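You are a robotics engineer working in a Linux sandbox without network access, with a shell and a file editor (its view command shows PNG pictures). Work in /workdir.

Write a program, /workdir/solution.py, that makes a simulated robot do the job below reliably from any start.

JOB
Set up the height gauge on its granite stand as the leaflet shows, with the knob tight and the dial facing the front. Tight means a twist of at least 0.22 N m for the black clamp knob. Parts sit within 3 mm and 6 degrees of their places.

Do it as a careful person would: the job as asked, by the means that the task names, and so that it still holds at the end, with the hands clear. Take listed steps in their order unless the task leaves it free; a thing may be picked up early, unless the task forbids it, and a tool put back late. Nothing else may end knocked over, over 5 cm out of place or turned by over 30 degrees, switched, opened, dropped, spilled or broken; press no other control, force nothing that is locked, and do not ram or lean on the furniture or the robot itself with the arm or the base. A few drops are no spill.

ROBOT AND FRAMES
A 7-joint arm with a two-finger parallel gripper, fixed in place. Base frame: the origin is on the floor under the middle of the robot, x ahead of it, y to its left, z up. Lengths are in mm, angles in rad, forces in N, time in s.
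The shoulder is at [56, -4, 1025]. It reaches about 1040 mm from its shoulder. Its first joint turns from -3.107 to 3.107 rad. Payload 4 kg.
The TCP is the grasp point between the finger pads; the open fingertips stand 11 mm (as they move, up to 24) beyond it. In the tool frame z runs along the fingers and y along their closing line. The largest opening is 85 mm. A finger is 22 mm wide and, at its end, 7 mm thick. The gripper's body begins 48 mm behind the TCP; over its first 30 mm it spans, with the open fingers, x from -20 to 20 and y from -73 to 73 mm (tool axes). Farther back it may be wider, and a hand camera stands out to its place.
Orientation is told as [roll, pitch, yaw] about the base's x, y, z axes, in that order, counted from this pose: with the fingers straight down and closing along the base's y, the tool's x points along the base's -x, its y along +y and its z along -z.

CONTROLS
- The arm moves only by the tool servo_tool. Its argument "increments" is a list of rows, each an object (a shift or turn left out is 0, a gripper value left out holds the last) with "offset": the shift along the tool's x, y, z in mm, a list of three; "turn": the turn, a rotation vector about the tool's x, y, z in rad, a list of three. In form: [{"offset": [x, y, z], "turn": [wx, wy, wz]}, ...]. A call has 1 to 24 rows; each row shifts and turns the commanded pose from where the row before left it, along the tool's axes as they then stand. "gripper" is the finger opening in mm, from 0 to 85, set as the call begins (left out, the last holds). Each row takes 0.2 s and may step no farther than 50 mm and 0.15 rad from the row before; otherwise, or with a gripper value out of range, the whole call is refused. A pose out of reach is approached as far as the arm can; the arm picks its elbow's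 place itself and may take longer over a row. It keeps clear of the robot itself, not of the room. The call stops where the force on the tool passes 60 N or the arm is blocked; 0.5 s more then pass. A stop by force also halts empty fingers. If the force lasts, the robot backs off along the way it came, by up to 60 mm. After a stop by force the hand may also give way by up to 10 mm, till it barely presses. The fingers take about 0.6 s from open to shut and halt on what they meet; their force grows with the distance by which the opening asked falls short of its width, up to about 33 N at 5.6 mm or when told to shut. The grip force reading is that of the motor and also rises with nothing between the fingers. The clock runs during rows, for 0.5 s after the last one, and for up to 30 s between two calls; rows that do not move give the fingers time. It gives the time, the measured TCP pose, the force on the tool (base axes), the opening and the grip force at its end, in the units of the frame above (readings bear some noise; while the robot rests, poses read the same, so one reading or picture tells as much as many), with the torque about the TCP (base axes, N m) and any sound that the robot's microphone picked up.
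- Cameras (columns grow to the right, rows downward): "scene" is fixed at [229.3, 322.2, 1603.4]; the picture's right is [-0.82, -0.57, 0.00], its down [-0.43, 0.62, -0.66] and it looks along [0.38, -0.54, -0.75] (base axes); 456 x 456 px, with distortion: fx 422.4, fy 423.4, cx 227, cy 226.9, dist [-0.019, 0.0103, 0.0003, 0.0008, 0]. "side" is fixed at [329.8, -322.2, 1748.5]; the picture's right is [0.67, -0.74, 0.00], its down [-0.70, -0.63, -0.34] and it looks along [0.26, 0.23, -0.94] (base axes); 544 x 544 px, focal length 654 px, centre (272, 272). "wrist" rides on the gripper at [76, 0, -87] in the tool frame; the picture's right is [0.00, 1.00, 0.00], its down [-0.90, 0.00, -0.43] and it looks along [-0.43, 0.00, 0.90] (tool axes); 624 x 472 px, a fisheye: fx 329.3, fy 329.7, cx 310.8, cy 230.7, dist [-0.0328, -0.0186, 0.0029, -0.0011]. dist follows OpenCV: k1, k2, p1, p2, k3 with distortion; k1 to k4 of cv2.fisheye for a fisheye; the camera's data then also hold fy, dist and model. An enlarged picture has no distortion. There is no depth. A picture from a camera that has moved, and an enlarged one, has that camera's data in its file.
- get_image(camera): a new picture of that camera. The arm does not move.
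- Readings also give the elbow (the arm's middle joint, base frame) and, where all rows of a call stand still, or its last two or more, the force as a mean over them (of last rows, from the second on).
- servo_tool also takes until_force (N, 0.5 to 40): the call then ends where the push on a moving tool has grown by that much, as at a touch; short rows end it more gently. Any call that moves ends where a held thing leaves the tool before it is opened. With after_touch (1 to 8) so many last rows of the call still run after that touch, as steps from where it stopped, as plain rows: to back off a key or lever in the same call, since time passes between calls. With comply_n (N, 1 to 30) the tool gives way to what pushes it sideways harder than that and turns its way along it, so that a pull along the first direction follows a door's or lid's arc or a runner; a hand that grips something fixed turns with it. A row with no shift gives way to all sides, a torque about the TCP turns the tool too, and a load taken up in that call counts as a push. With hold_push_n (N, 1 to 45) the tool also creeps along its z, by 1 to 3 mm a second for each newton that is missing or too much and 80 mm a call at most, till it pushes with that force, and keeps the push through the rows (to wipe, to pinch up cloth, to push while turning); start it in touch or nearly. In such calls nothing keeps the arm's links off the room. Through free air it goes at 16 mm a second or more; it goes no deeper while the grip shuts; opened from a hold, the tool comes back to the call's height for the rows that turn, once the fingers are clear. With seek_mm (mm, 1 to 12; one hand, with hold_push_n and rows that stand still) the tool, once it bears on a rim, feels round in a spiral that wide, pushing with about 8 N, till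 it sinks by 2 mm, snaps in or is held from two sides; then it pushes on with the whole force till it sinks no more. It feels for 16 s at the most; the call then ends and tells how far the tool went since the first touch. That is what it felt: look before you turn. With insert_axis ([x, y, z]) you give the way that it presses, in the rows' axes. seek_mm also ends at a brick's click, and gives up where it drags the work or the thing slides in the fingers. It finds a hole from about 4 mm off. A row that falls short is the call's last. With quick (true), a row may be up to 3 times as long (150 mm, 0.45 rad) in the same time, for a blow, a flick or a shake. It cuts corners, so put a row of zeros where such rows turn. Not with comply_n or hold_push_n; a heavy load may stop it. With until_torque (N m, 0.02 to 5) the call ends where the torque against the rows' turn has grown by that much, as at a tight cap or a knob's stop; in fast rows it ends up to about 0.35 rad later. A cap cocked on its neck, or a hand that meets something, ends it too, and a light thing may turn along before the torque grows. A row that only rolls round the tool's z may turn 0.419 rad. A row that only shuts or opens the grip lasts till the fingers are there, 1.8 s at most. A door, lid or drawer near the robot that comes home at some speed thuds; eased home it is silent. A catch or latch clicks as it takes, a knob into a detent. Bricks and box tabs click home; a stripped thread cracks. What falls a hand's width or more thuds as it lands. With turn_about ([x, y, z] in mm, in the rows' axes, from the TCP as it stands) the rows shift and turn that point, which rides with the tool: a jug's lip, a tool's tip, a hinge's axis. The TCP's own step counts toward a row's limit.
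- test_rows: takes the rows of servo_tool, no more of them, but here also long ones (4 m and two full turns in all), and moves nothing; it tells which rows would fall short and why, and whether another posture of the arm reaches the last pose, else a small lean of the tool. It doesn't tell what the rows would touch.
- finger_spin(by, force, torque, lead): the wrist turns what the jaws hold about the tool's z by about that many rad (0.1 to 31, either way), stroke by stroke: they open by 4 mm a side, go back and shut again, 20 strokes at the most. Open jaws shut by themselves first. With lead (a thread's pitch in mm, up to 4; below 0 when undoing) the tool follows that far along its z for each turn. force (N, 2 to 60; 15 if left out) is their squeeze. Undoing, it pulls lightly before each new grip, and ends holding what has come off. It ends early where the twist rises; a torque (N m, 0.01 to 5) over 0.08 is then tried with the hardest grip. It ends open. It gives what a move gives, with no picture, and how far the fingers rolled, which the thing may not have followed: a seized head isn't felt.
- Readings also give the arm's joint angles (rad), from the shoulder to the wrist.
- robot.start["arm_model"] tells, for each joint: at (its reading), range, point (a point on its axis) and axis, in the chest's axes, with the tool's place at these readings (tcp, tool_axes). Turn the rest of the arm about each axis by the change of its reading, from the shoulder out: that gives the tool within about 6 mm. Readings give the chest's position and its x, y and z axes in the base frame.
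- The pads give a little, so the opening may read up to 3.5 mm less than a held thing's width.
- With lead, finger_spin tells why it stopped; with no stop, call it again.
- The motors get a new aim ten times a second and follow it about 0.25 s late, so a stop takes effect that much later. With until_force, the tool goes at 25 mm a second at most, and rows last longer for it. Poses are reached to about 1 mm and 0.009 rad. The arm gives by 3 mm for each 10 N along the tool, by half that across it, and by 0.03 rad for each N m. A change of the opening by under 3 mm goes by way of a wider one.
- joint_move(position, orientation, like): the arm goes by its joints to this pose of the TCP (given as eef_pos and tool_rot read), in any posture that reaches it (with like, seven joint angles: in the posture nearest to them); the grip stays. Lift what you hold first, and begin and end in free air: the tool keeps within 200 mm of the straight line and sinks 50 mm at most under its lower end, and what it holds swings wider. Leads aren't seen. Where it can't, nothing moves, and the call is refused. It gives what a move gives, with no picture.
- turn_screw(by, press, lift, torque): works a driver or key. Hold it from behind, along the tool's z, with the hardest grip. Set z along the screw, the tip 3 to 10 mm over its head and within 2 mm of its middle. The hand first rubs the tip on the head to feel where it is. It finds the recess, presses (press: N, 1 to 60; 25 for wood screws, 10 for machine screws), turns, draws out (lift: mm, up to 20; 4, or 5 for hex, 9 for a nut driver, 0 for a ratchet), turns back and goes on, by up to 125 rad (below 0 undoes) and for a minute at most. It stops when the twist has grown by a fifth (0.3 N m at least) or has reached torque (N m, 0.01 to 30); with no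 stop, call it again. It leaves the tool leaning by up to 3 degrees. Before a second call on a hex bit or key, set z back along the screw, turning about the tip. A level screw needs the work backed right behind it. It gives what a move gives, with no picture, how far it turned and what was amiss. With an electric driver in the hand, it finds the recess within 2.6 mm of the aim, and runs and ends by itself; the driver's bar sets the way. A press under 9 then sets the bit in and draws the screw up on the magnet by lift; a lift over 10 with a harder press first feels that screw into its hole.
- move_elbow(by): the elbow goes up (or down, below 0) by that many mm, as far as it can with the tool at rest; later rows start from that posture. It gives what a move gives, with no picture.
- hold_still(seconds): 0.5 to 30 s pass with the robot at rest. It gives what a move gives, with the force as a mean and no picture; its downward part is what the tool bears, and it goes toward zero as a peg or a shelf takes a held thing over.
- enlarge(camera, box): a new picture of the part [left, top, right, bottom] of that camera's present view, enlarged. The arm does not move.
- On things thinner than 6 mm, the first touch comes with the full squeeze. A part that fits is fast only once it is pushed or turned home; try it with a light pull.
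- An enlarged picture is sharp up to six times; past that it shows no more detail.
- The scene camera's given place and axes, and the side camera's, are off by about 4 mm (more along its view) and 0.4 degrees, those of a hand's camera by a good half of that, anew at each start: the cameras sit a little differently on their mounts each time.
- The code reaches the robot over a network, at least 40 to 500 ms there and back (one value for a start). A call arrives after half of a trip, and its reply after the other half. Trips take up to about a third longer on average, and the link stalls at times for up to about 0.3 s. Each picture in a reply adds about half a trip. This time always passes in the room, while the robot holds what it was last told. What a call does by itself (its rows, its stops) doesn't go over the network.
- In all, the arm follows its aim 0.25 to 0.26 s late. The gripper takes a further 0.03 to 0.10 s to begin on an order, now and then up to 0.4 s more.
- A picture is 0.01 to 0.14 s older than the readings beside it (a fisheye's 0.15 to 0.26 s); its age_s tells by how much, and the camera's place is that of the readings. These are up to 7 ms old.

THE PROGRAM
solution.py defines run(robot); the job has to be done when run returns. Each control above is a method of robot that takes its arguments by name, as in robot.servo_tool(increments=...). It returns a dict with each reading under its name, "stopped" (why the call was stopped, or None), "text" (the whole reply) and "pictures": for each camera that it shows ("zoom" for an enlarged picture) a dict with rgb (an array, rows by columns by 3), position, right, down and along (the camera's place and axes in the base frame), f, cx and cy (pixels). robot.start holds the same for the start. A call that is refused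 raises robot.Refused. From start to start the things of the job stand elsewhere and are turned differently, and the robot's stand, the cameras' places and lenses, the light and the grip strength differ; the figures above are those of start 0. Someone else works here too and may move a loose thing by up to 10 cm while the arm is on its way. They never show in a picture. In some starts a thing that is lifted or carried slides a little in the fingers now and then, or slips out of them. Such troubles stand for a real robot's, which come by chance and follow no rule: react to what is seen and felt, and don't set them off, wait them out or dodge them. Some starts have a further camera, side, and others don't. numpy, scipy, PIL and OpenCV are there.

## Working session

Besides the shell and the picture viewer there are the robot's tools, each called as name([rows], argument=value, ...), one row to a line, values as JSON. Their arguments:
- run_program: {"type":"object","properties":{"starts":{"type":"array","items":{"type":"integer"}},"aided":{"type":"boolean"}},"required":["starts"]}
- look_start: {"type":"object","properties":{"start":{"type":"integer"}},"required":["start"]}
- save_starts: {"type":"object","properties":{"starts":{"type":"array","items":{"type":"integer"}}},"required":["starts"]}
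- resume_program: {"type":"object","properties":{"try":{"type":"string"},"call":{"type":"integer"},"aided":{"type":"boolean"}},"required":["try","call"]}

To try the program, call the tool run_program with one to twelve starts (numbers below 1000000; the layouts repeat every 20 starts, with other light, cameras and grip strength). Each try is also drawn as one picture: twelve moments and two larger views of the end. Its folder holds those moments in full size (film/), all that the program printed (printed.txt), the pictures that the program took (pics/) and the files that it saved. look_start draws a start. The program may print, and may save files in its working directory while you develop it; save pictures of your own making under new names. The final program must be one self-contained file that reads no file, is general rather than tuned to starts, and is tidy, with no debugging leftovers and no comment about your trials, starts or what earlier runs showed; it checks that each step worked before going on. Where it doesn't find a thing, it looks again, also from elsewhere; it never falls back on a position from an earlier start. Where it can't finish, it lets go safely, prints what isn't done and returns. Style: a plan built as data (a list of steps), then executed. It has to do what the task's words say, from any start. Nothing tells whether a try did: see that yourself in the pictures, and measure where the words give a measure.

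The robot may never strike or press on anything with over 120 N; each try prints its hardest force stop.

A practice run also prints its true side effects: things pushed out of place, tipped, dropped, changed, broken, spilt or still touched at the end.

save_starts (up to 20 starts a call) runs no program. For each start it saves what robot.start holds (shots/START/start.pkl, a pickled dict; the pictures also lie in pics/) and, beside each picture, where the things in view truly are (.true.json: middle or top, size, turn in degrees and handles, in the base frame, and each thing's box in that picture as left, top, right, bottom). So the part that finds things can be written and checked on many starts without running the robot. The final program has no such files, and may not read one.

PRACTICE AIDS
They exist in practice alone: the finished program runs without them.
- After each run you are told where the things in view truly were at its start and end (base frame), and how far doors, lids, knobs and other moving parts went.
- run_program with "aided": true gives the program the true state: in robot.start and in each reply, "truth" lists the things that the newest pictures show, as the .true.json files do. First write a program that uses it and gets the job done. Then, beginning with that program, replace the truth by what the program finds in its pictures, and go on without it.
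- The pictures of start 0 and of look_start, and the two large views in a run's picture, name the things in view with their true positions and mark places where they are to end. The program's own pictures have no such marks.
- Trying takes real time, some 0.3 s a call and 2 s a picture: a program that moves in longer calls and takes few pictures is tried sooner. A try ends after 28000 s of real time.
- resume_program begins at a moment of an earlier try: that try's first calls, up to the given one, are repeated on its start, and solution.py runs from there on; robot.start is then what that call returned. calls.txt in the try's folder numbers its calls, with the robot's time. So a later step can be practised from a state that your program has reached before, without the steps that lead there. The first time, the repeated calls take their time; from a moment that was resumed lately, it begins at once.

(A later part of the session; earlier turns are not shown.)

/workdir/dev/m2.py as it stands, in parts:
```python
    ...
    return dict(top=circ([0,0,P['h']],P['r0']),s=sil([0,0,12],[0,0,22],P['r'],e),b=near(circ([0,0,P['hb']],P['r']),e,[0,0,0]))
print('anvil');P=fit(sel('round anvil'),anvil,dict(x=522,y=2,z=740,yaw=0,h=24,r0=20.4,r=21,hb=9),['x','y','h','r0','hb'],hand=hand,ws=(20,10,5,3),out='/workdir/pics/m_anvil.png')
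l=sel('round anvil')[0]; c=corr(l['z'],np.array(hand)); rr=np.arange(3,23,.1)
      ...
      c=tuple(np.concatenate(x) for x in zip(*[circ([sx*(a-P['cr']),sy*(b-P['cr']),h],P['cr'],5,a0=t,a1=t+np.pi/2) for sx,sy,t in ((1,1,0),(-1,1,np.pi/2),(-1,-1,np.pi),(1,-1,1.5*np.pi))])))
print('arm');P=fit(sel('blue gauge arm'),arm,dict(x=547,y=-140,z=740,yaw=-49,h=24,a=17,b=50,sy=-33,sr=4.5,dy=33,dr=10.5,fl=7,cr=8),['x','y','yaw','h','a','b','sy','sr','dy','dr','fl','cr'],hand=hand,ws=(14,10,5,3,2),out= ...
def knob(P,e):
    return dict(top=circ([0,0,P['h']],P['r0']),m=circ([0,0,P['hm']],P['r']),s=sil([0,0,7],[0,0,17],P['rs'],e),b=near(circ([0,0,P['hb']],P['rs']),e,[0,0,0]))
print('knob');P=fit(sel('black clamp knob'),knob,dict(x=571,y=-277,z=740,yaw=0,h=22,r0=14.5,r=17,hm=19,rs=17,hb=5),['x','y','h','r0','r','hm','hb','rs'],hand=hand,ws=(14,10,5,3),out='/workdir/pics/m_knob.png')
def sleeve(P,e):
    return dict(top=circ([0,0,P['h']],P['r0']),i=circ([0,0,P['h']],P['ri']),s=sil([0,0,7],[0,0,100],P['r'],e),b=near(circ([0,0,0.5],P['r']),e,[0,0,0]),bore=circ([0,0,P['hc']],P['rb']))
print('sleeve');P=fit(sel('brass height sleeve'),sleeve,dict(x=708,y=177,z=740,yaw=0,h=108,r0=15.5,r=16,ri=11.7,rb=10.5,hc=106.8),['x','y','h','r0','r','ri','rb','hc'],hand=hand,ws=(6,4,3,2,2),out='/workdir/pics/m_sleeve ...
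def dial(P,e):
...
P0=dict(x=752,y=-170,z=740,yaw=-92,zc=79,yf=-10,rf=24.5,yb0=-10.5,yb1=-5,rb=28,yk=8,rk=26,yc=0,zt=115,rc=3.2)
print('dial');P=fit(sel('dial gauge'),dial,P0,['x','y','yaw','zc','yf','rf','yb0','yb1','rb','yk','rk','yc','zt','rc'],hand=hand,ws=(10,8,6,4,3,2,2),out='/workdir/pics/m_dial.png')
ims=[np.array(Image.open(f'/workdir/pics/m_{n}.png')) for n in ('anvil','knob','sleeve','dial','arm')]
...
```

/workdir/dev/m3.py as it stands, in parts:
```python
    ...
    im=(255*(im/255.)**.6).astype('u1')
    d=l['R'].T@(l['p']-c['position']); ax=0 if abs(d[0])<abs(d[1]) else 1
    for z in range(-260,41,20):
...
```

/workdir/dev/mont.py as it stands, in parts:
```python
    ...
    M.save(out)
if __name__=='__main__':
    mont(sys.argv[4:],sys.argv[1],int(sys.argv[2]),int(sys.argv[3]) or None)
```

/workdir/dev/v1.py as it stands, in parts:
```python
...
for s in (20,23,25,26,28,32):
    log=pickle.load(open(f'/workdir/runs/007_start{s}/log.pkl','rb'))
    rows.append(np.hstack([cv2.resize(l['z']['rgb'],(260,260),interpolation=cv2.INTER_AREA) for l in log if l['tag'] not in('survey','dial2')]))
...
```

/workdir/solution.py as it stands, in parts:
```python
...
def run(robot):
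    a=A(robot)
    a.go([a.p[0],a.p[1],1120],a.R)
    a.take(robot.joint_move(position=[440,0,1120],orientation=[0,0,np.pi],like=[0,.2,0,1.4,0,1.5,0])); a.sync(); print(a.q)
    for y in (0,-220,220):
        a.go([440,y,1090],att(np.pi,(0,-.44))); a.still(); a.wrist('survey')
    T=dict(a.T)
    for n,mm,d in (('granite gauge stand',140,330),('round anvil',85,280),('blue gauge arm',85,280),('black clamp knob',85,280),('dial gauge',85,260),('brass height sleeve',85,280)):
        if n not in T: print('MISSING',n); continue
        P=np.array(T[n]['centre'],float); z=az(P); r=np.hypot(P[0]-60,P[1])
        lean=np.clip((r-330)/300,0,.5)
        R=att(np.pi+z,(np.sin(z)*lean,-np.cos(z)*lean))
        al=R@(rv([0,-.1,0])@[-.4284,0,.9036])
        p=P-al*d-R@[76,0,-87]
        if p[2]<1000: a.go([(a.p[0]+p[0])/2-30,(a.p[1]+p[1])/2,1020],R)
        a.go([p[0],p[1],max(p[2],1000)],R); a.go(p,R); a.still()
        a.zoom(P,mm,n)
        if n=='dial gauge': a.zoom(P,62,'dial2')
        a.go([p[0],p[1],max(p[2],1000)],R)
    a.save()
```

View /workdir/pics/a.png

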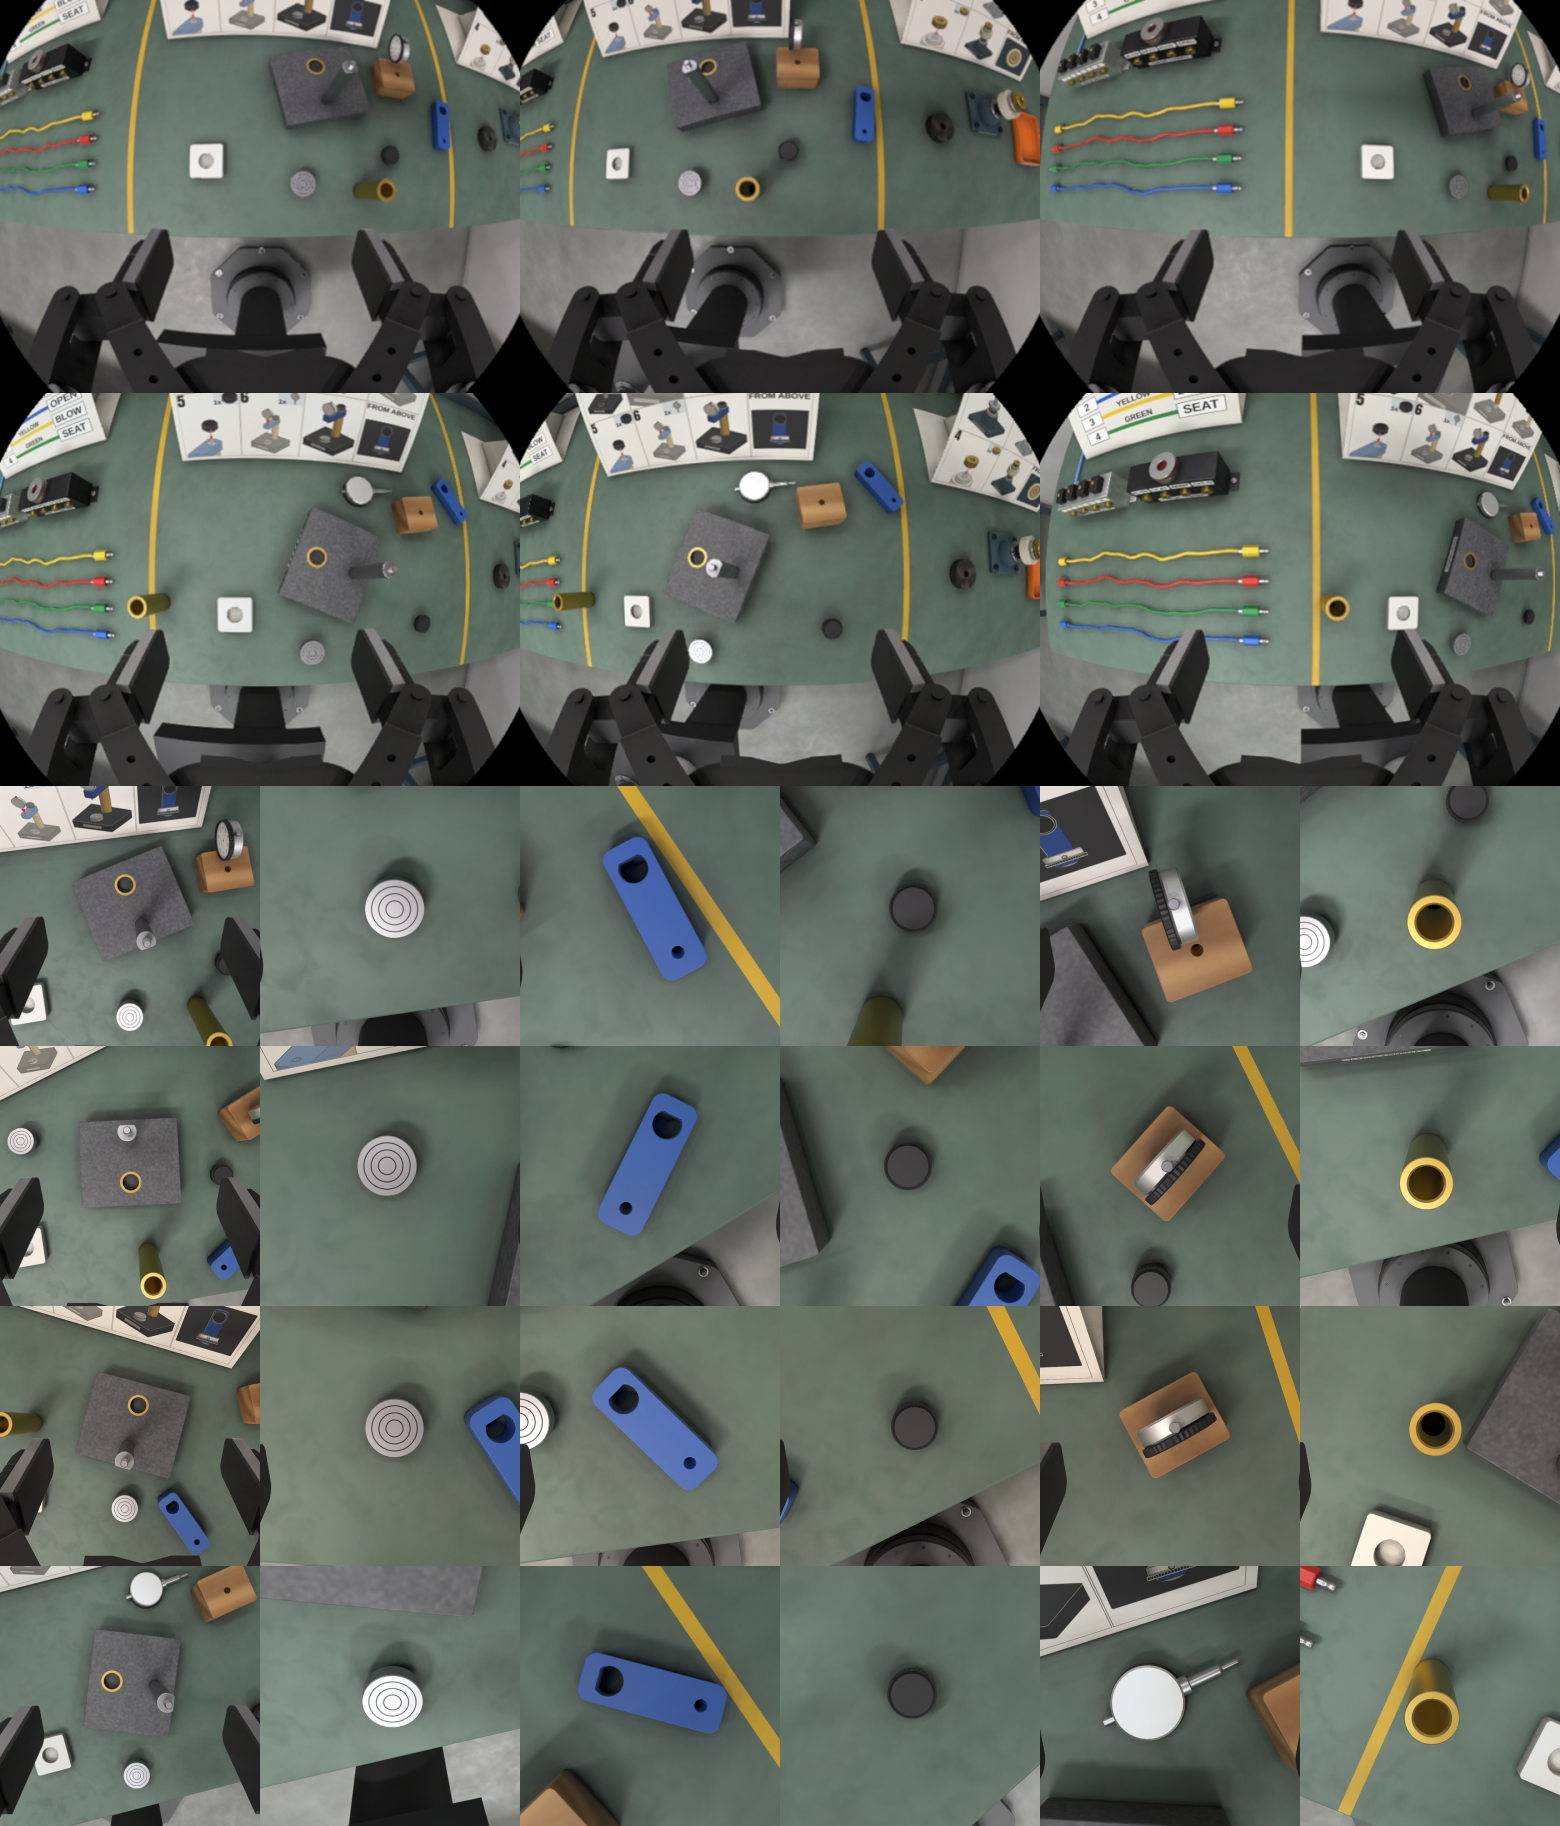

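View /workdir/pics/b.png

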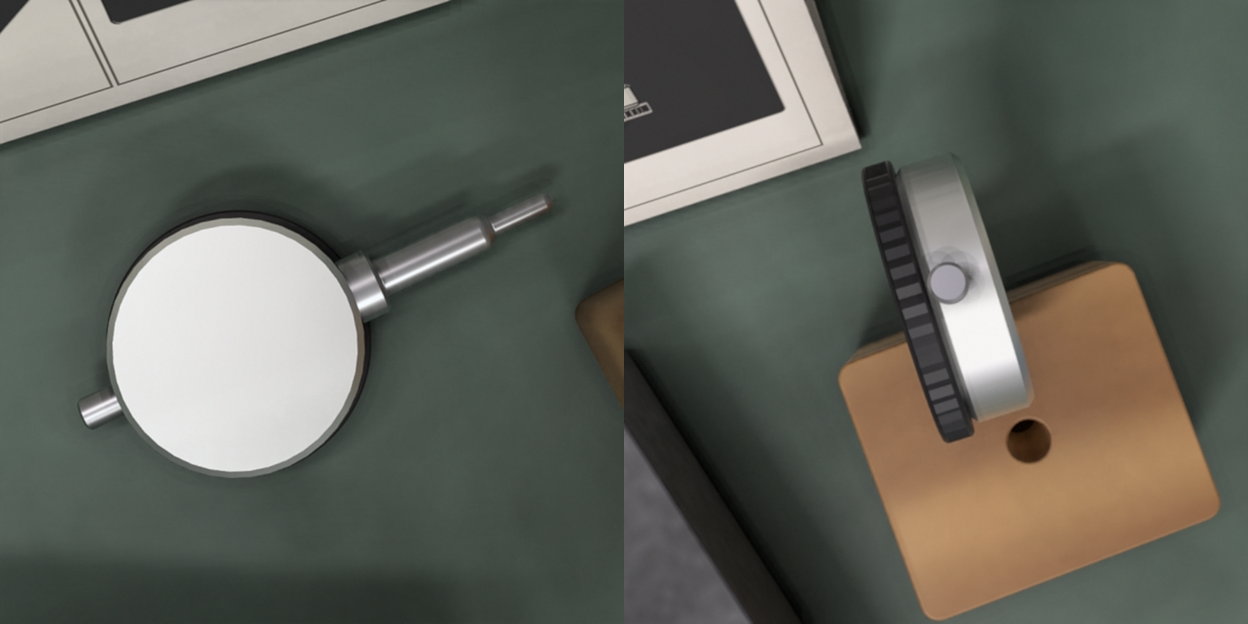

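```bash
cd /workdir; mkdir -p src; cat > src/a_geometry.py <<'EOF'
"""Sets up the height gauge on its granite stand, in the order of the leaflet.

The parts are found with the hand camera: coarsely by their colours, finely by
fitting their edges.  Grips and paths are chosen against a simple model of the
hand, the arm's reach and the things on the bench.  Lengths are in mm, angles
in rad; a pose is a 4 x 4 matrix in the robot's base frame.
"""
import itertools

import cv2
import numpy as np
from scipy.spatial.transform import Rotation

PI = np.pi
X, Y, UP = np.eye(3)
HERE = np.eye(4)


# ---------------------------------------------------------------- geometry

def unit(v):
    return v / np.maximum(np.linalg.norm(v, axis=-1, keepdims=True), 1e-12)


def wrap(angle):
    return (angle + PI) % (2 * PI) - PI


def frame(origin=(0, 0, 0), axes=HERE[:3, :3]):
    pose = np.eye(4)
    pose[:3, :3], pose[:3, 3] = axes, origin
    return pose


def shift(x=0.0, y=0.0, z=0.0):
    return frame((x, y, z))


def turn(vector, about=(0, 0, 0)):
    """A turn by a rotation vector about a point."""
    axes = Rotation.from_rotvec(vector).as_matrix()
    return frame(about - axes @ about, axes)


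def inverse(pose):
    return frame(-pose[:3, :3].T @ pose[:3, 3], pose[:3, :3].T)


def place(pose, points):
    return points @ pose[:3, :3].T + pose[:3, 3]


def rotation_vector(pose):
    return Rotation.from_matrix(pose[:3, :3]).as_rotvec()


def twist(six):
    """The pose made of a shift and a rotation vector."""
    return frame(six[:3]) @ turn(six[3:])


def apart(a, b):
    """The distance and the angle between two poses."""
    step = inverse(a) @ b
    return np.linalg.norm(step[:3, 3]), np.linalg.norm(rotation_vector(step))


def swing(a, b):
    """The shortest rotation vector that takes direction a to direction b."""
    axis = np.cross(a, b)
    return unit(axis) * np.arctan2(np.linalg.norm(axis), a @ b)


def ramp(value, low, high):
    return np.clip((value - low) / (high - low), 0, 1)


class Solid:
    """A box, or a cylinder along the z of its own frame."""

    def __init__(self, pose, half, is_round, paint=None):
        self.pose, self.half = pose, np.asarray(half, float)
        self.is_round, self.paint = is_round, paint

    def moved(self, pose):
        return Solid(pose @ self.pose, self.half, self.is_round, self.paint)

    def local(self, points):
        return (points - self.pose[:3, 3]) @ self.pose[:3, :3]

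    def distance(self, points):
        """The signed distance of points from the surface."""
        p = self.local(points)
        if self.is_round:
            over = np.c_[np.hypot(p[:, 0], p[:, 1]), np.abs(p[:, 2])] - self.half[1:]
        else:
            over = np.abs(p) - self.half
        return np.linalg.norm(np.maximum(over, 0), axis=1) + np.minimum(over.max(1), 0)

    def depth(self, eye, rays, shrink=0.0):
        """How far unit rays from the eye go till they meet it; infinite where they miss."""
        start, rays = self.local(eye), rays @ self.pose[:3, :3]
        rays = np.where(np.abs(rays) < 1e-9, 1e-9, rays)
        half = np.maximum(self.half - shrink, 1e-3)
        a, b = (-half - start) / rays, (half - start) / rays
        near, far = np.minimum(a, b).max(1), np.maximum(a, b).min(1)
        if self.is_round:
            square = (rays[:, :2] ** 2).sum(1)
            middle = -(rays[:, :2] @ start[:2]) / square
            chord = middle ** 2 - (start[:2] @ start[:2] - half[0] ** 2) / square
            root = np.sqrt(np.maximum(chord, 0))
            near = np.maximum(near, middle - root)
            far = np.where(chord > 0, np.minimum(far, middle + root), -np.inf)
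        return np.where((near < far) & (near > 0), near, np.inf)

    def skin(self, spacing):
        """Points spread over the surface."""
        ticks = [np.linspace(-h, h, int(np.ceil(2 * h / spacing)) + 1) for h in self.half]
        grid = np.stack(np.meshgrid(*ticks), -1).reshape(-1, 3)
        grid = grid[(np.abs(grid) > self.half - 1e-6).any(1)]
        if self.is_round:
            grid[:, :2] = unit(grid[:, :2]) * np.abs(grid[:, :2]).max(1, keepdims=True)
        return place(self.pose, grid)

    def outline(self, eye):
        """The two lines along which the eye sees a cylinder end."""
        across = self.local(eye) * [1, 1, 0]
        radius, length = self.half[1:]
        near = min(radius / max(np.linalg.norm(across), 1e-6), 0.99)
        curves = []
        for side in (-1, 1):
            foot = radius * (near * unit(across)
                             + side * np.sqrt(1 - near ** 2) * np.cross(UP, unit(across)))
            curves.append(line(foot - UP * length * 0.85, foot + UP * length * 0.85, self.pose))
        return curves


def box(xs, ys, zs, paint=None):
    spans = np.array([xs, ys, zs], float)
    return Solid(frame(spans.mean(1)), np.ptp(spans, axis=1) / 2, False, paint)


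def rod(radius, z0, z1, paint=None, at=HERE):
    return Solid(at @ shift(z=(z0 + z1) / 2), (radius, radius, abs(z1 - z0) / 2), True, paint)


def line(a, b, at=HERE, spacing=2.5):
    """A curve is an array of rows: point, tangent, and which side is the brighter (or 0)."""
    a, b = place(at, np.array([a, b], float))
    count = max(2, int(np.linalg.norm(b - a) / spacing))
    steps = (np.arange(count)[:, None] + 0.5) / count
    return np.c_[a + steps * (b - a), np.tile(unit(b - a), (count, 1)), np.zeros(count)]


def arc(radius, z, at=HERE, span=(0, 2 * PI), bright=0, spacing=2.0):
    """bright is 1 where the inside of the arc is the brighter side, -1 for the outside."""
    count = max(4, int(max(radius, 6) * (span[1] - span[0]) / spacing))
    angles = span[0] + (span[1] - span[0]) * (np.arange(count) + 0.5) / count
    out = np.c_[np.cos(angles), np.sin(angles), np.zeros(count)]
    return np.c_[place(at, radius * out + UP * z), np.cross(UP, out) @ at[:3, :3].T,
                 np.full(count, bright)]


def box_edges(xs, ys, zs, corner, spacing=2.5):
    """The level edges of a box whose upright edges are rounded."""
    curves = []
    for z in zs:
        curves += [line((xs[0] + corner, y, z), (xs[1] - corner, y, z), spacing=spacing) for y in ys]
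        curves += [line((x, ys[0] + corner, z), (x, ys[1] - corner, z), spacing=spacing) for x in xs]
    return curves

EOF
cat > src/b_things.py <<'EOF'

# ---------------------------------------------------------------- the things

class Thing:
    """The shape of a thing, in its own frame.

    solids stand for its bulk, marks are holes and patches on them, curves are
    its edges, and the cylinders in outlined show an outline too.  rests are the
    ways it can lie, each as (turn, height of the origin, number of headings
    that look different); paints are the colours to look for.
    """

    def __init__(self, name, solids, curves, rests, paints, marks=(), outlined=()):
        self.name, self.solids, self.marks = name, solids, list(marks)
        self.curves, self.outlined = np.vstack(curves), [solids[i] for i in outlined]
        self.paints = paints
        self.skin = np.vstack([solid.skin(5) for solid in solids])
        self.middle = (self.skin.min(0) + self.skin.max(0)) / 2
        self.radius = np.linalg.norm(self.skin - self.middle, axis=1).max()
        self.rests = []
        for vector, headings, *height in rests:
            pose = turn(np.array(vector, float))
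            lift = height[0] if height else -place(pose, self.skin)[:, 2].min()
            self.rests.append((shift(z=lift) @ pose, headings))

    def at(self, pose):
        return [solid.moved(pose) for solid in self.solids]

    def centre(self, pose):
        return place(pose, self.middle)

    def edges(self, pose, eye):
        """Points, tangents and bright sides of the edges that the thing itself leaves in sight."""
        eye = place(inverse(pose), eye)
        curves = np.vstack([self.curves] + [c for s in self.outlined for c in s.outline(eye)])
        curves = curves[in_sight(curves[:, :3], eye, self.solids)]
        return place(pose, curves[:, :3]), curves[:, 3:6] @ pose[:3, :3].T, curves[:, 6]


def in_sight(points, eye, solids, shrink=0.7):
    reach = np.linalg.norm(points - eye, axis=1)
    rays = (points - eye) / reach[:, None]
    seen = np.ones(len(points), bool)
    for solid in solids:
        seen &= solid.depth(eye, rays, shrink) > reach
    return seen


def round_rests(lean):
    """A mushroom stands on its stalk, on its head or on its rim, or leans on stalk and rim."""
    return [(UP * 0, 1), (Y * PI, 1), (Y * PI / 2, 24), (Y * lean, 24)]


SOCKET, COLUMN, DIAL_HOLE = shift(y=-30), shift(y=36), shift(y=-66)
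D_ARC = (PI - 0.6, 2 * PI + 0.6)
FACING = turn(X * PI / 2)  # z points out of the dial's face

STAND = Thing(
    "granite stand",
    [box((-75, 75), (-65, 65), (0, 36), "stone"), rod(10, 36, 168, at=COLUMN), rod(4, 168, 182, at=COLUMN)],
    box_edges((-75.1, 75.1), (-65.1, 65.1), [36], 6, spacing=5)
    + [arc(16.15, 36.3, SOCKET, bright=1), arc(12.45, 36.3, SOCKET, bright=-1),
       arc(9.95, 168.1, COLUMN, D_ARC, spacing=1), arc(3, 181.8, COLUMN, spacing=1.5)],
    rests=[(UP * 0, 36)], paints=["stone"],
    marks=[rod(16, 35, 36.2, "brass", SOCKET), rod(12.5, 35, 36.4, "dark", SOCKET)])

ANVIL = Thing(
    "round anvil",
    [rod(21, 10, 24), rod(12, 0, 10)],
    [arc(20.6, 23.9), arc(21, 10.2), arc(11.4, 0)]
    + [arc(radius + side * 0.42, 24, bright=-side, spacing=3) for radius in (6, 11, 16) for side in (-1, 1)],
    rests=round_rests(0.73), paints=["steel"], outlined=[0, 1],
    marks=[rod(20.6, 9.9, 24.1, "steel"), rod(11.4, -0.1, 1, "steel")])

SLEEVE = Thing(
    "brass sleeve",
    [rod(16, 0, 108, "brass")],
    [arc(radius, z, spacing=1.5) for radius in (15.75, 11.7) for z in (0, 108)],
    rests=[(UP * 0, 1), (Y * PI / 2, 36)], paints=["brass"], outlined=[0],
    marks=[rod(11, -0.1, 108.1)])

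ARM = Thing(
    "blue arm",
    [box((-17, 17), (-82, 19), (0, 24), "blue")],
    box_edges((-17.05, 17.05), (-81.9, 19), [0.2, 23.8], 8)
    + [curve for z in (0, 24) for curve in
       (arc(10.55, z, span=D_ARC, spacing=1), line((-6, 7.5, z), (6, 7.5, z), spacing=1),
        arc(4.4, z, DIAL_HOLE, spacing=1.2))],
    rests=[(UP * 0, 36), (Y * PI / 2, 36)], paints=["blue"],
    marks=[rod(9.5, -0.1, 24.1, "hole", shift(y=-1)), rod(4.4, -0.1, 24.1, "hole", DIAL_HOLE)])

KNOB = Thing(
    "black knob",
    [rod(17, 5.7, 19, "dark"), rod(14.5, 19, 22, "dark"), rod(11, 0, 5.7, "dark")],
    [arc(14.55, 21.9), arc(16.95, 19), arc(17, 5.8), arc(11, 0)],
    rests=round_rests(0.76), paints=["dark"], outlined=[0])

DIAL = Thing(
    "dial gauge",
    [rod(28, 3.4, 9.5, "dark", FACING), rod(26, -9, 3.4, "steel", FACING), rod(3.5, 25, 35.3),
     rod(7, -31, -25), rod(4, -57, -31), rod(2, -71, -57)],
    [arc(27.85, 9.4, FACING), arc(27.85, 3.4, FACING), arc(26.1, -8.2, FACING), arc(25, -9, FACING),
     arc(24.7, 8.9, FACING, bright=1), arc(3.4, 35.2, spacing=1.2), line((-2, 0, -71), (2, 0, -71), spacing=1)],
    rests=[(UP * 0, 36, 79), (X * PI / 2, 36), (-X * PI / 2, 36), (Y * 0.92, 36), (-Y * 0.92, 36)],
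    paints=["steel"], outlined=[0, 1, 2, 3, 4, 5],
    marks=[rod(24.6, 9, 9.6, "steel", FACING), rod(3, -70, -26, "shiny")])

HOLDER = Thing(
    "gauge holder",
    [box((-35, 35), (-30, 30), (0, 48), "wood")],
    box_edges((-35, 35), (-30, 30), [0.3, 47.8], 6),
    rests=[(UP * 0, 36)], paints=["wood"], marks=[rod(12, 47, 48.1)])

TILE = Thing(
    "anvil holder",
    [box((-28, 28), (-28, 28), (0, 14), "steel")],
    box_edges((-27.7, 27.7), (-27.7, 27.7), [13.8], 6),
    rests=[(UP * 0, 24)], paints=["steel"], marks=[rod(13, 13, 14.1)])


def fingertip(opening):
    """How far the fingertips stand beyond the TCP."""
    return np.sqrt(57.15 ** 2 - (opening / 2 - 5.5) ** 2) - 33


def finger_solids(opening):
    """The fingers and the palm, in the tool's frame."""
    tip, inner = fingertip(opening), opening / 2
    solids = [box((-20, 20), (-42, 42), (-98, -46))]
    for side in (-1, 1):
        for x, y0, y1, z0, z1 in ((11, 0, 7, -8, 0), (11, 0, 13.5, -40, -6), (18, 1, 31, -52, -34)):
            solids.append(box((-x, x), (side * (inner + y0), side * (inner + y1)), (tip + z0, tip + z1)))
        solids.append(box((-20, 20), (side * max(0.6 * inner + 3, 8), side * (60 + 0.3 * inner)), (-90, tip - 50)))
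    return solids


WRIST_SOLIDS = [rod(39, -265, -97), rod(52, -360, -265), box((-56, -30), (-17, 17), (-115, -78)),
                box((35, 96), (-14, 14), (-122, -82)), box((30, 75), (-47, 47), (-166, -138))]

EOF
cat > src/c_vision.py <<'EOF'

# ---------------------------------------------------------------- seeing

class Lens:
    """What is learnt about the hand camera: its mounting error and how it shows the mat."""

    def __init__(self):
        self.mount = HERE
        self.mat = None


class View:
    """One picture of the hand camera, with the solids of the hand that stand in it."""

    def __init__(self, picture, lens, hand):
        self.picture, self.lens, self.hand = picture, lens, hand
        self.rgb = np.asarray(picture["rgb"], np.float32)
        self.smooth = cv2.GaussianBlur(self.rgb, (0, 0), 1.0)
        u, _, vt = np.linalg.svd(np.c_[picture["right"], picture["down"], picture["along"]])
        self.given = frame(picture["position"], u @ vt)

    @property
    def pose(self):
        return self.given @ self.lens.mount

    @property
    def eye(self):
        return self.pose[:3, 3]

    def pixel_size(self, point):
        return np.linalg.norm(point - self.eye) / self.picture["f"]

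    def project(self, points):
        return project(self.picture, place(inverse(self.pose), points))

    def sample(self, image, points):
        pixels = self.project(points).astype(np.float32)
        return cv2.remap(image, pixels[..., 0], pixels[..., 1], cv2.INTER_LINEAR,
                         borderMode=cv2.BORDER_REPLICATE)

    def shows(self, points, others=()):
        """Which points are inside the picture and hidden neither by the hand nor by others."""
        pixels = self.project(points)
        inside = ((pixels > 3) & (pixels < np.array(self.rgb.shape[1::-1]) - 4)).all(1)
        return (inside & in_sight(points, self.eye, self.hand, -1.0)
                & in_sight(points, self.eye, others, 0.3))

    def paints(self, grid, blur):
        """How well each point of a grid, seen with a blur in mm, fits each paint."""
        sigma = blur / self.pixel_size(grid.mean((0, 1)))
        colours = np.log(self.sample(cv2.GaussianBlur(self.rgb, (0, 0), sigma), grid) + 6)
        shown = self.shows(grid.reshape(-1, 3)).reshape(grid.shape[:2])
        return paints_of(colours - self.lens.mat, shown), shown


def project(camera, points):
    """The pixels of points that are given in the camera's own frame."""
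    flat = points[..., :2] / np.maximum(points[..., 2:], 1e-3)
    if camera.get("model") == "fisheye":
        off = np.linalg.norm(points[..., :2], axis=-1, keepdims=True)
        angle = np.arctan2(off, points[..., 2:])
        bent = angle * np.polyval([*camera["dist"][::-1], 1], np.minimum(angle, 1.2) ** 2)
        flat = points[..., :2] * bent / np.maximum(off, 1e-9)
    return flat * [camera["f"], camera.get("fy", camera["f"])] + [camera["cx"], camera["cy"]]


def paints_of(colours, shown):
    """Sorts log colours, taken relative to the green mat, into the paints of the things."""
    red, blue = colours[..., 0] - colours[..., 1], colours[..., 2] - colours[..., 1]
    mat = 1 - ramp(np.hypot(red, blue * 0.7), 0.07, 0.13)
    on_mat = shown & (mat > 0.5)
    light = colours[..., 1] - (np.median(colours[..., 1][on_mat]) if on_mat.sum() > 200 else 0)
    grey = ramp(red, 0.07, 0.13) * ramp(red - blue, 0.42, 0.3) * ramp(blue - red, 0.3, 0.2) * ramp(blue, -0.12, -0.04)
    warm = ramp(red, 0.08, 0.16) * ramp(blue, -0.08, -0.2)
    woody = ramp(red + 0.25 * blue, 0.33, 0.41)
    dark = np.maximum(grey * ramp(light, -0.25, -0.5), ramp(light, -0.9, -1.2) * (1 - warm))
    steel = np.maximum(grey * ramp(light, -0.3, -0.05), ramp(light, 0.35, 0.5) * (1 - warm))
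    found = {"mat": mat, "dark": dark, "steel": steel, "shiny": np.maximum(grey, steel),
             "stone": grey * ramp(light, 0.35, 0.15), "paper": steel * ramp(light, 0.2, 0.35),
             "blue": ramp(blue - red, 0.3, 0.5) * ramp(blue, 0.2, 0.35), "hole": ramp(light, -0.45, -0.8),
             "brass": warm * (1 - woody), "wood": warm * woody}
    return {name: value.astype(np.float32) for name, value in found.items()}


def plane_grid(centre, u, v, reach, pitch):
    ticks = np.arange(-int(reach / pitch), int(reach / pitch) + 1) * pitch
    return centre + ticks[None, :, None] * u + ticks[:, None, None] * v


def stencils(thing, pose, eye, grid, rim):
    """Masks of where each paint of the thing would show on a grid, and of a rim around it."""
    rays = unit(grid.reshape(-1, 3) - eye)
    solids = thing.solids + thing.marks
    depths = np.array([solid.moved(pose).depth(eye, rays) for solid in solids])
    front = np.where(np.isfinite(depths.min(0)), depths.argmin(0), -1).reshape(grid.shape[:2])
    masks = {paint: np.isin(front, [i for i, s in enumerate(solids) if s.paint == paint])
             for paint in {solid.paint for solid in solids} - {None}}
    gap = cv2.distanceTransform((front < 0).astype(np.uint8), cv2.DIST_L2, 3)
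    masks["rim"] = (gap > 1) & (gap < 1 + rim)
    return {paint: mask for paint, mask in masks.items() if mask.sum() > 3}


def match_colours(thing, view, spot, floor, leeway=35):
    """Poses of the thing, resting at the floor's height near a spot, ranked by their colours."""
    eye, pitch = view.eye, max(1.0, thing.radius / 32)
    along = unit(spot - eye)
    u = unit(np.cross(view.pose[:3, 1], along))
    v = np.cross(along, u)
    size = 1.2 * thing.radius + 6
    wide, grid = (plane_grid(spot, u, v, size + extra, pitch) for extra in (leeway, 0))
    paints, shown = view.paints(wide, pitch / 2)
    paints["rim"] = 0.5 * paints["mat"] + 0.5 * (1 - paints[thing.paints[0]])
    paints = {name: np.where(shown, value, np.float32(0.45)) for name, value in paints.items()}

    def on_ray(pose, point):
        centre = thing.centre(pose)
        return frame(eye + (point - eye) * (centre[2] - eye[2]) / (point[2] - eye[2]) - centre) @ pose

    ranked = []
    for rest, headings in thing.rests:
        for heading in np.arange(headings) * 2 * PI / headings:
            pose = on_ray(shift(z=floor) @ turn(UP * heading) @ rest, spot)
            masks = stencils(thing, pose, eye, grid, 3.5)
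            weights = {paint: mask.sum() ** 0.35 for paint, mask in masks.items()}
            score = sum(weights[paint] * cv2.matchTemplate(paints[paint], np.float32(mask / mask.sum()), cv2.TM_CCORR)
                        for paint, mask in masks.items()) / sum(weights.values())
            _, best, _, (column, row) = cv2.minMaxLoc(score)
            ranked.append((best, on_ray(pose, wide[row + len(grid) // 2, column + len(grid) // 2])))
    return sorted(ranked, key=lambda entry: -entry[0])


def edge_gaps(view, thing, pose, window, others):
    """For the thing's edge points in sight: their normals, how far off the picture has
    an edge along these, and whether it has one within the window."""
    points, tangents, bright = thing.edges(pose, view.eye)
    normals = np.cross(tangents, unit(points - view.eye))
    keep = view.shows(points, others) & (np.linalg.norm(normals, axis=1) > 0.2)
    points, normals, bright = points[keep], unit(normals[keep]), bright[keep]
    if not len(points):
        return points, normals, np.zeros(0), np.zeros(0, bool)
    step = max(view.pixel_size(points.mean(0)) * 0.7, window / 25)
    offsets = np.arange(-int(window / step) - 3, int(window / step) + 4) * step
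    profile = view.sample(view.smooth, points[:, None] + normals[:, None] * offsets[:, None])
    change = profile[:, 2:] - profile[:, :-2]
    slope = np.linalg.norm(change, axis=2) * (change.sum(2) * bright[:, None] >= 0)
    before, here, after = slope[:, :-2], slope[:, 1:-1], slope[:, 2:]
    offsets = offsets[2:-2]
    peaks = np.sqrt(here) * ((here >= before) & (here > after)) * np.exp(-(offsets / window) ** 2)
    pick = np.arange(len(points)), peaks.argmax(1)
    a, b, c = before[pick], here[pick], after[pick]
    gaps = offsets[pick[1]] + step * np.clip(0.5 * (a - c) / np.minimum(a - 2 * b + c, -1e-6), -0.5, 0.5)
    return points, normals, gaps, (peaks[pick] > 0) & (b > 5)


def edge_quality(views, thing, pose, others=(), tolerance=0.45):
    """The share of the edge points in sight that lie on an edge of the picture."""
    found = [edge_gaps(view, thing, pose, 1.2, others)[2:] for view in views]
    hits = np.concatenate([seen & (np.abs(gaps) < tolerance) for gaps, seen in found])
    return hits.sum() / max(len(hits), 40)


def leverage(points, normals, axes):
    """How far points move along their normals with shifts and turns about some axes."""
    return np.c_[normals @ axes[:3, :3], np.cross(points - axes[:3, 3], normals) @ axes[:3, :3]]


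def fit_edges(views, thing, pose, axes, play, others=(), windows=(3, 2, 1.5, 1, 0.7, 0.6), mount_play=None):
    """Moves the pose till the thing's edges lie on those of the pictures.

    play tells how freely it shifts along and turns about the given axes.  With
    mount_play the camera's mounting is corrected too.
    """
    lens = views[0].lens
    play = np.r_[play, mount_play] if mount_play else np.array(play)
    gone = np.zeros(len(play))
    for window in windows:
        rows, gaps = [], []
        for view in views:
            points, normals, gap, seen = edge_gaps(view, thing, pose, window, others)
            both = np.c_[leverage(points, normals, axes), -leverage(points, normals, view.pose)]
            rows.append(both[seen, :len(play)])
            gaps.append(gap[seen])
        rows, gaps = np.vstack(rows), np.concatenate(gaps)
        step = np.zeros(len(play))
        for scale in (0.6, 0.4, 0.3, 0.25, 0.25):
            weighted = rows.T * 6 / (1 + ((gaps - rows @ step) / (scale * window)) ** 2) ** 2
            step = np.linalg.solve(weighted @ rows + np.diag(play ** -2.0), weighted @ gaps - gone / play ** 2)
        gone += step
        pose = axes @ twist(step[:6]) @ inverse(axes) @ pose
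        if mount_play:
            lens.mount = lens.mount @ twist(step[6:])
    return pose


def rank_by_edges(view, thing, pose, axes, twists, blur, others=()):
    """Ranks shifted and turned copies of a pose by how well their edges run along the picture's."""
    points, tangents, _ = thing.edges(pose, view.eye)
    keep = np.flatnonzero(view.shows(points, others))
    if len(keep) < 10:
        return [pose]
    keep = keep[::len(keep) // 150 + 1]
    points, tangents = points[keep], tangents[keep]
    gx, gy = (cv2.Sobel(view.smooth, -1, *order, scale=0.25) for order in ((1, 0), (0, 1)))
    xx, yy, xy = (gx * gx).sum(2), (gy * gy).sum(2), (gx * gy).sum(2)
    field = np.dstack([yy - xx, -2 * xy]) / (xx + yy + 60)[..., None]
    field = cv2.GaussianBlur(field, (0, 0), blur / view.pixel_size(points.mean(0)))
    run = unit(view.project(points + tangents * 0.1) - view.project(points))
    doubled = np.c_[run[:, 0] ** 2 - run[:, 1] ** 2, 2 * run[:, 0] * run[:, 1]]
    turns = Rotation.from_rotvec(twists[:, 3:]).as_matrix()
    moved = place(inverse(axes), points) @ turns.transpose(0, 2, 1) + twists[:, None, :3]
    scores = (view.sample(field, place(axes, moved)) * doubled).sum((1, 2))
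    ranked, size = [], np.r_[[1] * 3, [thing.radius / 2] * 3]
    for _ in range(4):
        best = twists[scores.argmax()]
        ranked.append(axes @ twist(best) @ inverse(axes) @ pose)
        scores[np.linalg.norm((twists - best) * size, axis=1) < 3 * blur] = -np.inf
    return ranked


def twist_grid(*spans):
    """All combinations of six (reach, count) spans."""
    return np.array(list(itertools.product(*[np.linspace(-reach, reach, count) for reach, count in spans])))


FIXED = (0, 1)
ON_FLOOR = (20, 20, 0.3, 0.002, 0.002, 0.5)
LOOSE = (20, 20, 2, 0.1, 0.1, 0.5)


def recognise(thing, view, spot, floor, others=()):
    """The best resting pose of the thing near a spot, and how well it fits (0 to 1)."""
    best, tried = (0, None), []
    ranked = match_colours(thing, view, spot, floor)
    for colour_fit, pose in ranked:
        if colour_fit < max(0.55, ranked[0][0] - 0.15) or len(tried) == 6:
            break
        if any(apart(pose, other)[1] < 0.3 for other in tried):
            continue
        tried.append(pose)
        axes = frame(thing.centre(pose))
        twists = twist_grid((4, 9), (4, 9), FIXED, FIXED, FIXED, (0.12, 9))
        pose = rank_by_edges(view, thing, pose, axes, twists, 0.7, others)[0]
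        pose = fit_edges([view], thing, pose, axes, LOOSE, others, (2, 2, 1.5, 1.5, 1, 1, 0.7))
        fit = colour_fit * edge_quality([view], thing, pose, others)
        if fit > best[0]:
            best = fit, pose
    return best


class Overview:
    """A whole picture, laid flat on the bench."""

    PITCH = 3.0

    def __init__(self, view, bench):
        self.view = view
        self.grid = plane_grid(np.array([600.0, 0, bench]), X, Y, 660, self.PITCH)[:, 90:-90]
        if view.lens.mat is None:
            view.lens.mat = self.mat_colour()
        self.paints, self.shown = view.paints(self.grid, 1.0)
        self.boards = self.find_boards()

    def mat_colour(self):
        middle = self.grid[120:-120, 70:-90]
        shown = self.view.shows(middle.reshape(-1, 3))
        return np.median(np.log(self.view.sample(self.view.smooth, middle).reshape(-1, 3)[shown] + 6), 0)

    def find_boards(self):
        """The lower edges of the leaflets that stand at the back, each as its two ends."""
        paper = cv2.morphologyEx(np.uint8(self.paints["paper"] > 0.5), cv2.MORPH_CLOSE, np.ones((3, 3)))
        count, labels, stats, _ = cv2.connectedComponentsWithStats(paper)
        boards = []
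        for label in range(1, count):
            rows = np.flatnonzero((labels == label).any(1))
            foot = self.grid[rows, (labels == label)[rows].argmax(1)]
            if len(rows) * self.PITCH < 150 or np.median(foot[:, 0]) < 550:
                continue
            ends = foot[np.array(list(itertools.combinations(range(0, len(foot), 6), 2)))]
            normals = np.cross(unit(ends[:, 1] - ends[:, 0]), UP)
            on_line = np.abs(((foot - ends[:, :1]) * normals[:, None]).sum(2)) < self.PITCH
            edge = foot[on_line[(on_line.sum(1) * (normals[:, 0] > 0.8)).argmax()]]
            if len(edge) * self.PITCH > 120:
                slope = np.polyfit(edge[:, 1], edge[:, 0], 1)
                boards.append(np.array([[np.polyval(slope, y), y, edge[0, 2]] for y in edge[[0, -1], 1]]))
        return boards

    def spots(self, thing, count=5):
        """Places on the mat where a patch of the thing's paint and size stands out."""
        size = min(np.ptp(thing.skin, axis=0)[:2].mean(), 100) / self.PITCH
        paint = self.paints[thing.paints[0]] * self.shown
        score = cv2.GaussianBlur(paint, (0, 0), size / 4) - 0.7 * cv2.GaussianBlur(paint, (0, 0), size / 1.5)
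        score *= cv2.GaussianBlur(self.paints["mat"] * self.shown, (0, 0), size / 2 + 6) > 0.2
        for a, b in self.boards:
            along, behind = (self.grid - a) @ unit(b - a), (self.grid - a) @ np.cross(unit(b - a), UP)
            score[(behind > 25) & (along > -30) & (along < np.linalg.norm(b - a) + 30)] = 0
        slant = unit(self.view.eye - self.grid)[..., 2]
        score *= slant > 0.75
        spots = []
        while len(spots) < count and score.max() > 0.08:
            spots.append(self.grid[np.unravel_index(score.argmax(), score.shape)])
            score[np.linalg.norm(self.grid - spots[-1], axis=2) < max(35, thing.radius * 0.7)] = 0
        return spots

EOF
cat > dev/t1.py <<'EOF'
import pickle,sys,time,glob
exec(''.join(open(f'/workdir/src/{n}.py').read() for n in ('a_geometry','b_things','c_vision')))
from PIL import Image
np.set_printoptions(suppress=True,linewidth=200,precision=2)
N={'granite gauge stand':STAND,'round anvil':ANVIL,'blue gauge arm':ARM,'black clamp knob':KNOB,'dial gauge':DIAL,'brass height sleeve':SLEEVE,'gauge holder':HOLDER,'anvil holder':TILE}
def mk(l,lens,w=85): return View(l['z'],lens,[s.moved(frame(l['p'],l['R'])) for s in finger_solids(w)])
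def draw(view,thing,pose,others=(),im=None):
    im=np.array(view.picture['rgb']).copy() if im is None else im
    pts,n,g,seen=edge_gaps(view,thing,pose,1.2,others)
    for p,ok in zip(view.project(pts),seen&(np.abs(g)<.45)): cv2.circle(im,(int(p[0]*16),int(p[1]*16)),22,(0,255,0) if ok else (255,0,0),-1,cv2.LINE_AA,4)
    return im
if __name__=='__main__':
  for s in map(int,sys.argv[1:]):
    log=pickle.load(open(f'/workdir/runs/007_start{s}/log.pkl','rb')); lens=Lens()
    T=log[2]['T']; t0=time.time()
    O=[Overview(mk(l,lens),740) for l in log[:3]]
    print(s,'mat',np.exp(lens.mat),'leaflet',T.get('leaflet',{}).get('centre'),T.get('leaflet',{}).get('yaw'),[np.round(b[:,:2]).tolist() for o in O for b in o.boards])
    for n,th in N.items():
        if n not in T: continue
        out=[]
        for o in O:
            sp=o.spots(th); c=np.array(T[n]['centre']); 
            out.append(' '.join(('*' if np.linalg.norm(np.cross(unit(p-o.view.eye),th.centre(HERE)*0+c-o.view.eye))<(70 if th is STAND else 35) else '')+'%.2f'%match_colours(th,o.view,p,740)[0][0] for p in sp))
        r=''
        for l in log[3:]:
            if l['tag']==n:
                v=mk(l,lens); c=np.array(l['T'][n]['centre']); f,pose=recognise(th,v,c+[8,-9,0],740)
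                if pose is not None: r='fit %.2f %s dyaw %.1f tilt %.1f'%(f,th.centre(pose)-c,np.degrees(wrap(np.arctan2(pose[1,0],pose[0,0])-np.radians(l['T'][n]['yaw']))),np.degrees(np.arccos(min(1,pose[2,2]))))
        print('  %-10s'%n[-10:],' | '.join(out),'>>',r)
    print('  time',round(time.time()-t0,1))
EOF
cd dev; python t1.py 20 25 32
```

```text
20 mat [105.92 120.2  108.98] leaflet None None [[[783.0, -660.0], [783.0, -486.0]], [[769.0, -243.0], [784.0, 183.0]], [[894.0, 387.0], [894.0, 660.0]], [[777.0, 474.0], [775.0, 636.0]], [[783.0, -660.0], [783.0, -477.0]], [[768.0, -237.0], [784.0, 189.0]], [[895.0, 390.0], [893.0, 624.0]], [[786.0, -609.0], [782.0, -489.0]], [[768.0, -249.0], [784.0, 180.0]], [[894.0, 423.0], [894.0, 660.0]], [[774.0, 432.0], [774.0, 603.0]]]
  auge stand *0.77 0.63 0.69 0.52 *0.65 | *0.70 0.53 0.53 0.69 0.63 | *0.64 0.69 0.52 0.52 0.53 >> fit 0.77 [ 2.13 -2.77 -0.98] dyaw -0.0 tilt 0.3
  ound anvil *0.99 0.81 0.76 0.75 0.82 | *0.99 0.83 0.78 0.75 0.78 | *0.97 0.82 0.71 0.76 0.76 >> fit 0.89 [ 2.16 -2.67 -0.71] dyaw -65.0 tilt 0.2
   gauge arm *0.87 *0.86 0.64 0.78 0.65 | *0.83 *0.83 0.68 0.60 | 0.64 0.59 0.65 0.59 0.59 >> fit 0.87 [ 0.34 -2.97 -1.85] dyaw 0.1 tilt 0.5
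  clamp knob *0.89 0.39 0.67 0.48 0.39 | *0.89 0.74 0.74 0.42 0.61 | 0.81 0.79 0.61 0.68 0.69 >> fit 0.76 [ 0.32 -1.92 -2.18] dyaw 99.4 tilt 4.5
  dial gauge 0.59 0.64 0.62 0.65 0.64 | 0.62 0.66 0.67 0.62 0.57 | 0.57 0.64 0.61 0.62 0.63 >> fit 0.43 [ 5.78 -3.02 -0.7 ] dyaw 1.0 tilt 1.6
  ght sleeve *0.88 0.64 *0.89 0.61 0.63 | *0.89 0.65 0.67 0.67 0.67 | 0.63 *0.92 0.55 0.56 0.66 >> fit 0.83 [ 0.54 -2.39 -2.26] dyaw 98.1 tilt 0.1
  uge holder *0.51 *0.52 0.48 *0.52 0.50 | *0.51 0.51 *0.54 0.48 *0.54 |  >> 
  vil holder *0.97 0.71 0.71 0.62 0.72 | *0.91 0.73 0.62 0.74 0.73 | *0.97 0.72 0.70 0.71 0.73 >> 
  time 43.9
25 mat [118.16 134.11 118.88] leaflet None None [[[783.0, -660.0], [783.0, -474.0]], [[885.0, -231.0], [751.0, 174.0]], [[897.0, 393.0], [897.0, 660.0]], [[777.0, 480.0], [778.0, 660.0]], [[783.0, -660.0], [783.0, -471.0]], [[870.0, -180.0], [751.0, 177.0]], [[897.0, 402.0], [898.0, 621.0]], [[786.0, -618.0], [782.0, -474.0]], [[885.0, -234.0], [751.0, 171.0]], [[897.0, 432.0], [897.0, 660.0]], [[777.0, 438.0], [777.0, 615.0]]]
  auge stand *0.92 0.63 0.52 *0.71 0.67 | *0.88 0.56 *0.67 0.53 0.66 | *0.64 0.69 0.53 *0.73 0.51 >> fit 0.83 [ 4.98  2.26 -3.44] dyaw 0.2 tilt 0.8
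  ound anvil *0.99 0.81 0.73 0.77 0.77 | *0.99 0.83 0.80 0.76 0.80 | *0.99 0.82 0.75 0.68 0.76 >> fit 0.99 [ 3.61  2.9  -2.45] dyaw -28.2 tilt 1.6
   gauge arm *0.91 0.90 0.87 0.62 0.64 | *0.91 *0.90 0.81 | 0.63 0.82 0.58 0.64 0.59 >> fit 0.91 [ 4.98  0.28 -4.45] dyaw -0.2 tilt 2.5
  clamp knob *0.89 0.67 0.67 0.70 0.67 | *0.90 0.68 0.73 0.73 0.68 | 0.80 0.66 0.66 0.79 0.75 >> fit 0.74 [ 4.93  1.08 -0.3 ] dyaw -22.0 tilt 3.8
  dial gauge 0.61 0.58 0.64 0.64 0.62 | 0.59 0.65 0.63 0.69 0.62 | 0.58 0.64 0.62 0.56 0.63 >> fit 0.52 [ 3.95 -0.34 -1.55] dyaw -0.3 tilt 0.9
  ght sleeve *0.84 0.63 0.61 0.63 0.67 | *0.80 0.63 0.65 0.66 0.65 | *0.89 0.62 *0.88 0.55 0.56 >> fit 0.76 [ 4.4   2.12 -4.58] dyaw 116.5 tilt 1.0
  uge holder *0.50 *0.50 *0.50 | *0.46 *0.45 *0.44 |  >> 
  vil holder *0.98 0.74 0.63 0.75 0.72 | *0.91 0.74 0.75 0.63 0.73 | *0.98 0.74 0.70 0.62 0.73 >> 
  time 44.3
32 mat [112.37 126.66 113.36] leaflet [790.0, -70.0, 873.0] -91.0 [[[695.0, -282.0], [700.0, 144.0]], [[789.0, 342.0], [789.0, 660.0]], [[695.0, -279.0], [700.0, 150.0]], [[788.0, 345.0], [790.0, 615.0]], [[652.0, 504.0], [675.0, 660.0]], [[696.0, -288.0], [700.0, 138.0]], [[789.0, 336.0], [789.0, 660.0]]]
  auge stand *0.87 *0.79 *0.75 0.51 0.51 | *0.81 *0.88 0.49 0.52 0.51 | 0.55 *0.73 0.60 *0.60 0.51 >> fit 0.77 [-2.79  0.47  2.08] dyaw 0.2 tilt 0.2
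  ound anvil *0.94 0.83 0.82 0.78 0.83 | *0.92 0.83 0.82 0.78 0.74 | 0.83 *0.87 0.81 0.78 0.78 >> fit 0.91 [-1.22 -0.14  2.76] dyaw 57.0 tilt 0.3
   gauge arm 0.55 0.85 0.56 0.59 | *0.90 *0.90 0.85 *0.89 0.77 | 0.53 0.53 0.58 0.50 0.53 >> fit 0.94 [-2.25 -0.02  0.88] dyaw 0.1 tilt 1.3
  clamp knob *0.85 0.84 0.72 0.55 0.72 | *0.85 0.74 0.74 0.71 0.71 | 0.72 0.79 0.72 0.67 0.71 >> fit 0.68 [-2.53  1.28  0.71] dyaw 90.1 tilt 1.3
  dial gauge 0.59 *0.71 0.65 0.68 0.66 | 0.62 *0.75 0.67 0.74 0.69 | 0.57 0.66 0.64 0.64 0.60 >> fit 0.53 [13.05 16.72 -1.95] dyaw 77.2 tilt 87.6
  ght sleeve 0.62 *0.79 0.77 0.76 *0.81 | 0.63 0.71 0.70 *0.84 0.63 | 0.70 *0.86 0.65 *0.87 0.66 >> fit 0.75 [-1.76 -1.64  1.32] dyaw 6.1 tilt 0.3
  uge holder *0.42 | *0.41 |  >> 
  vil holder *0.96 0.76 0.64 0.60 0.71 | *0.91 0.78 0.65 0.68 0.73 | *0.82 0.79 0.79 0.68 0.60 >> 
  time 42.8
```

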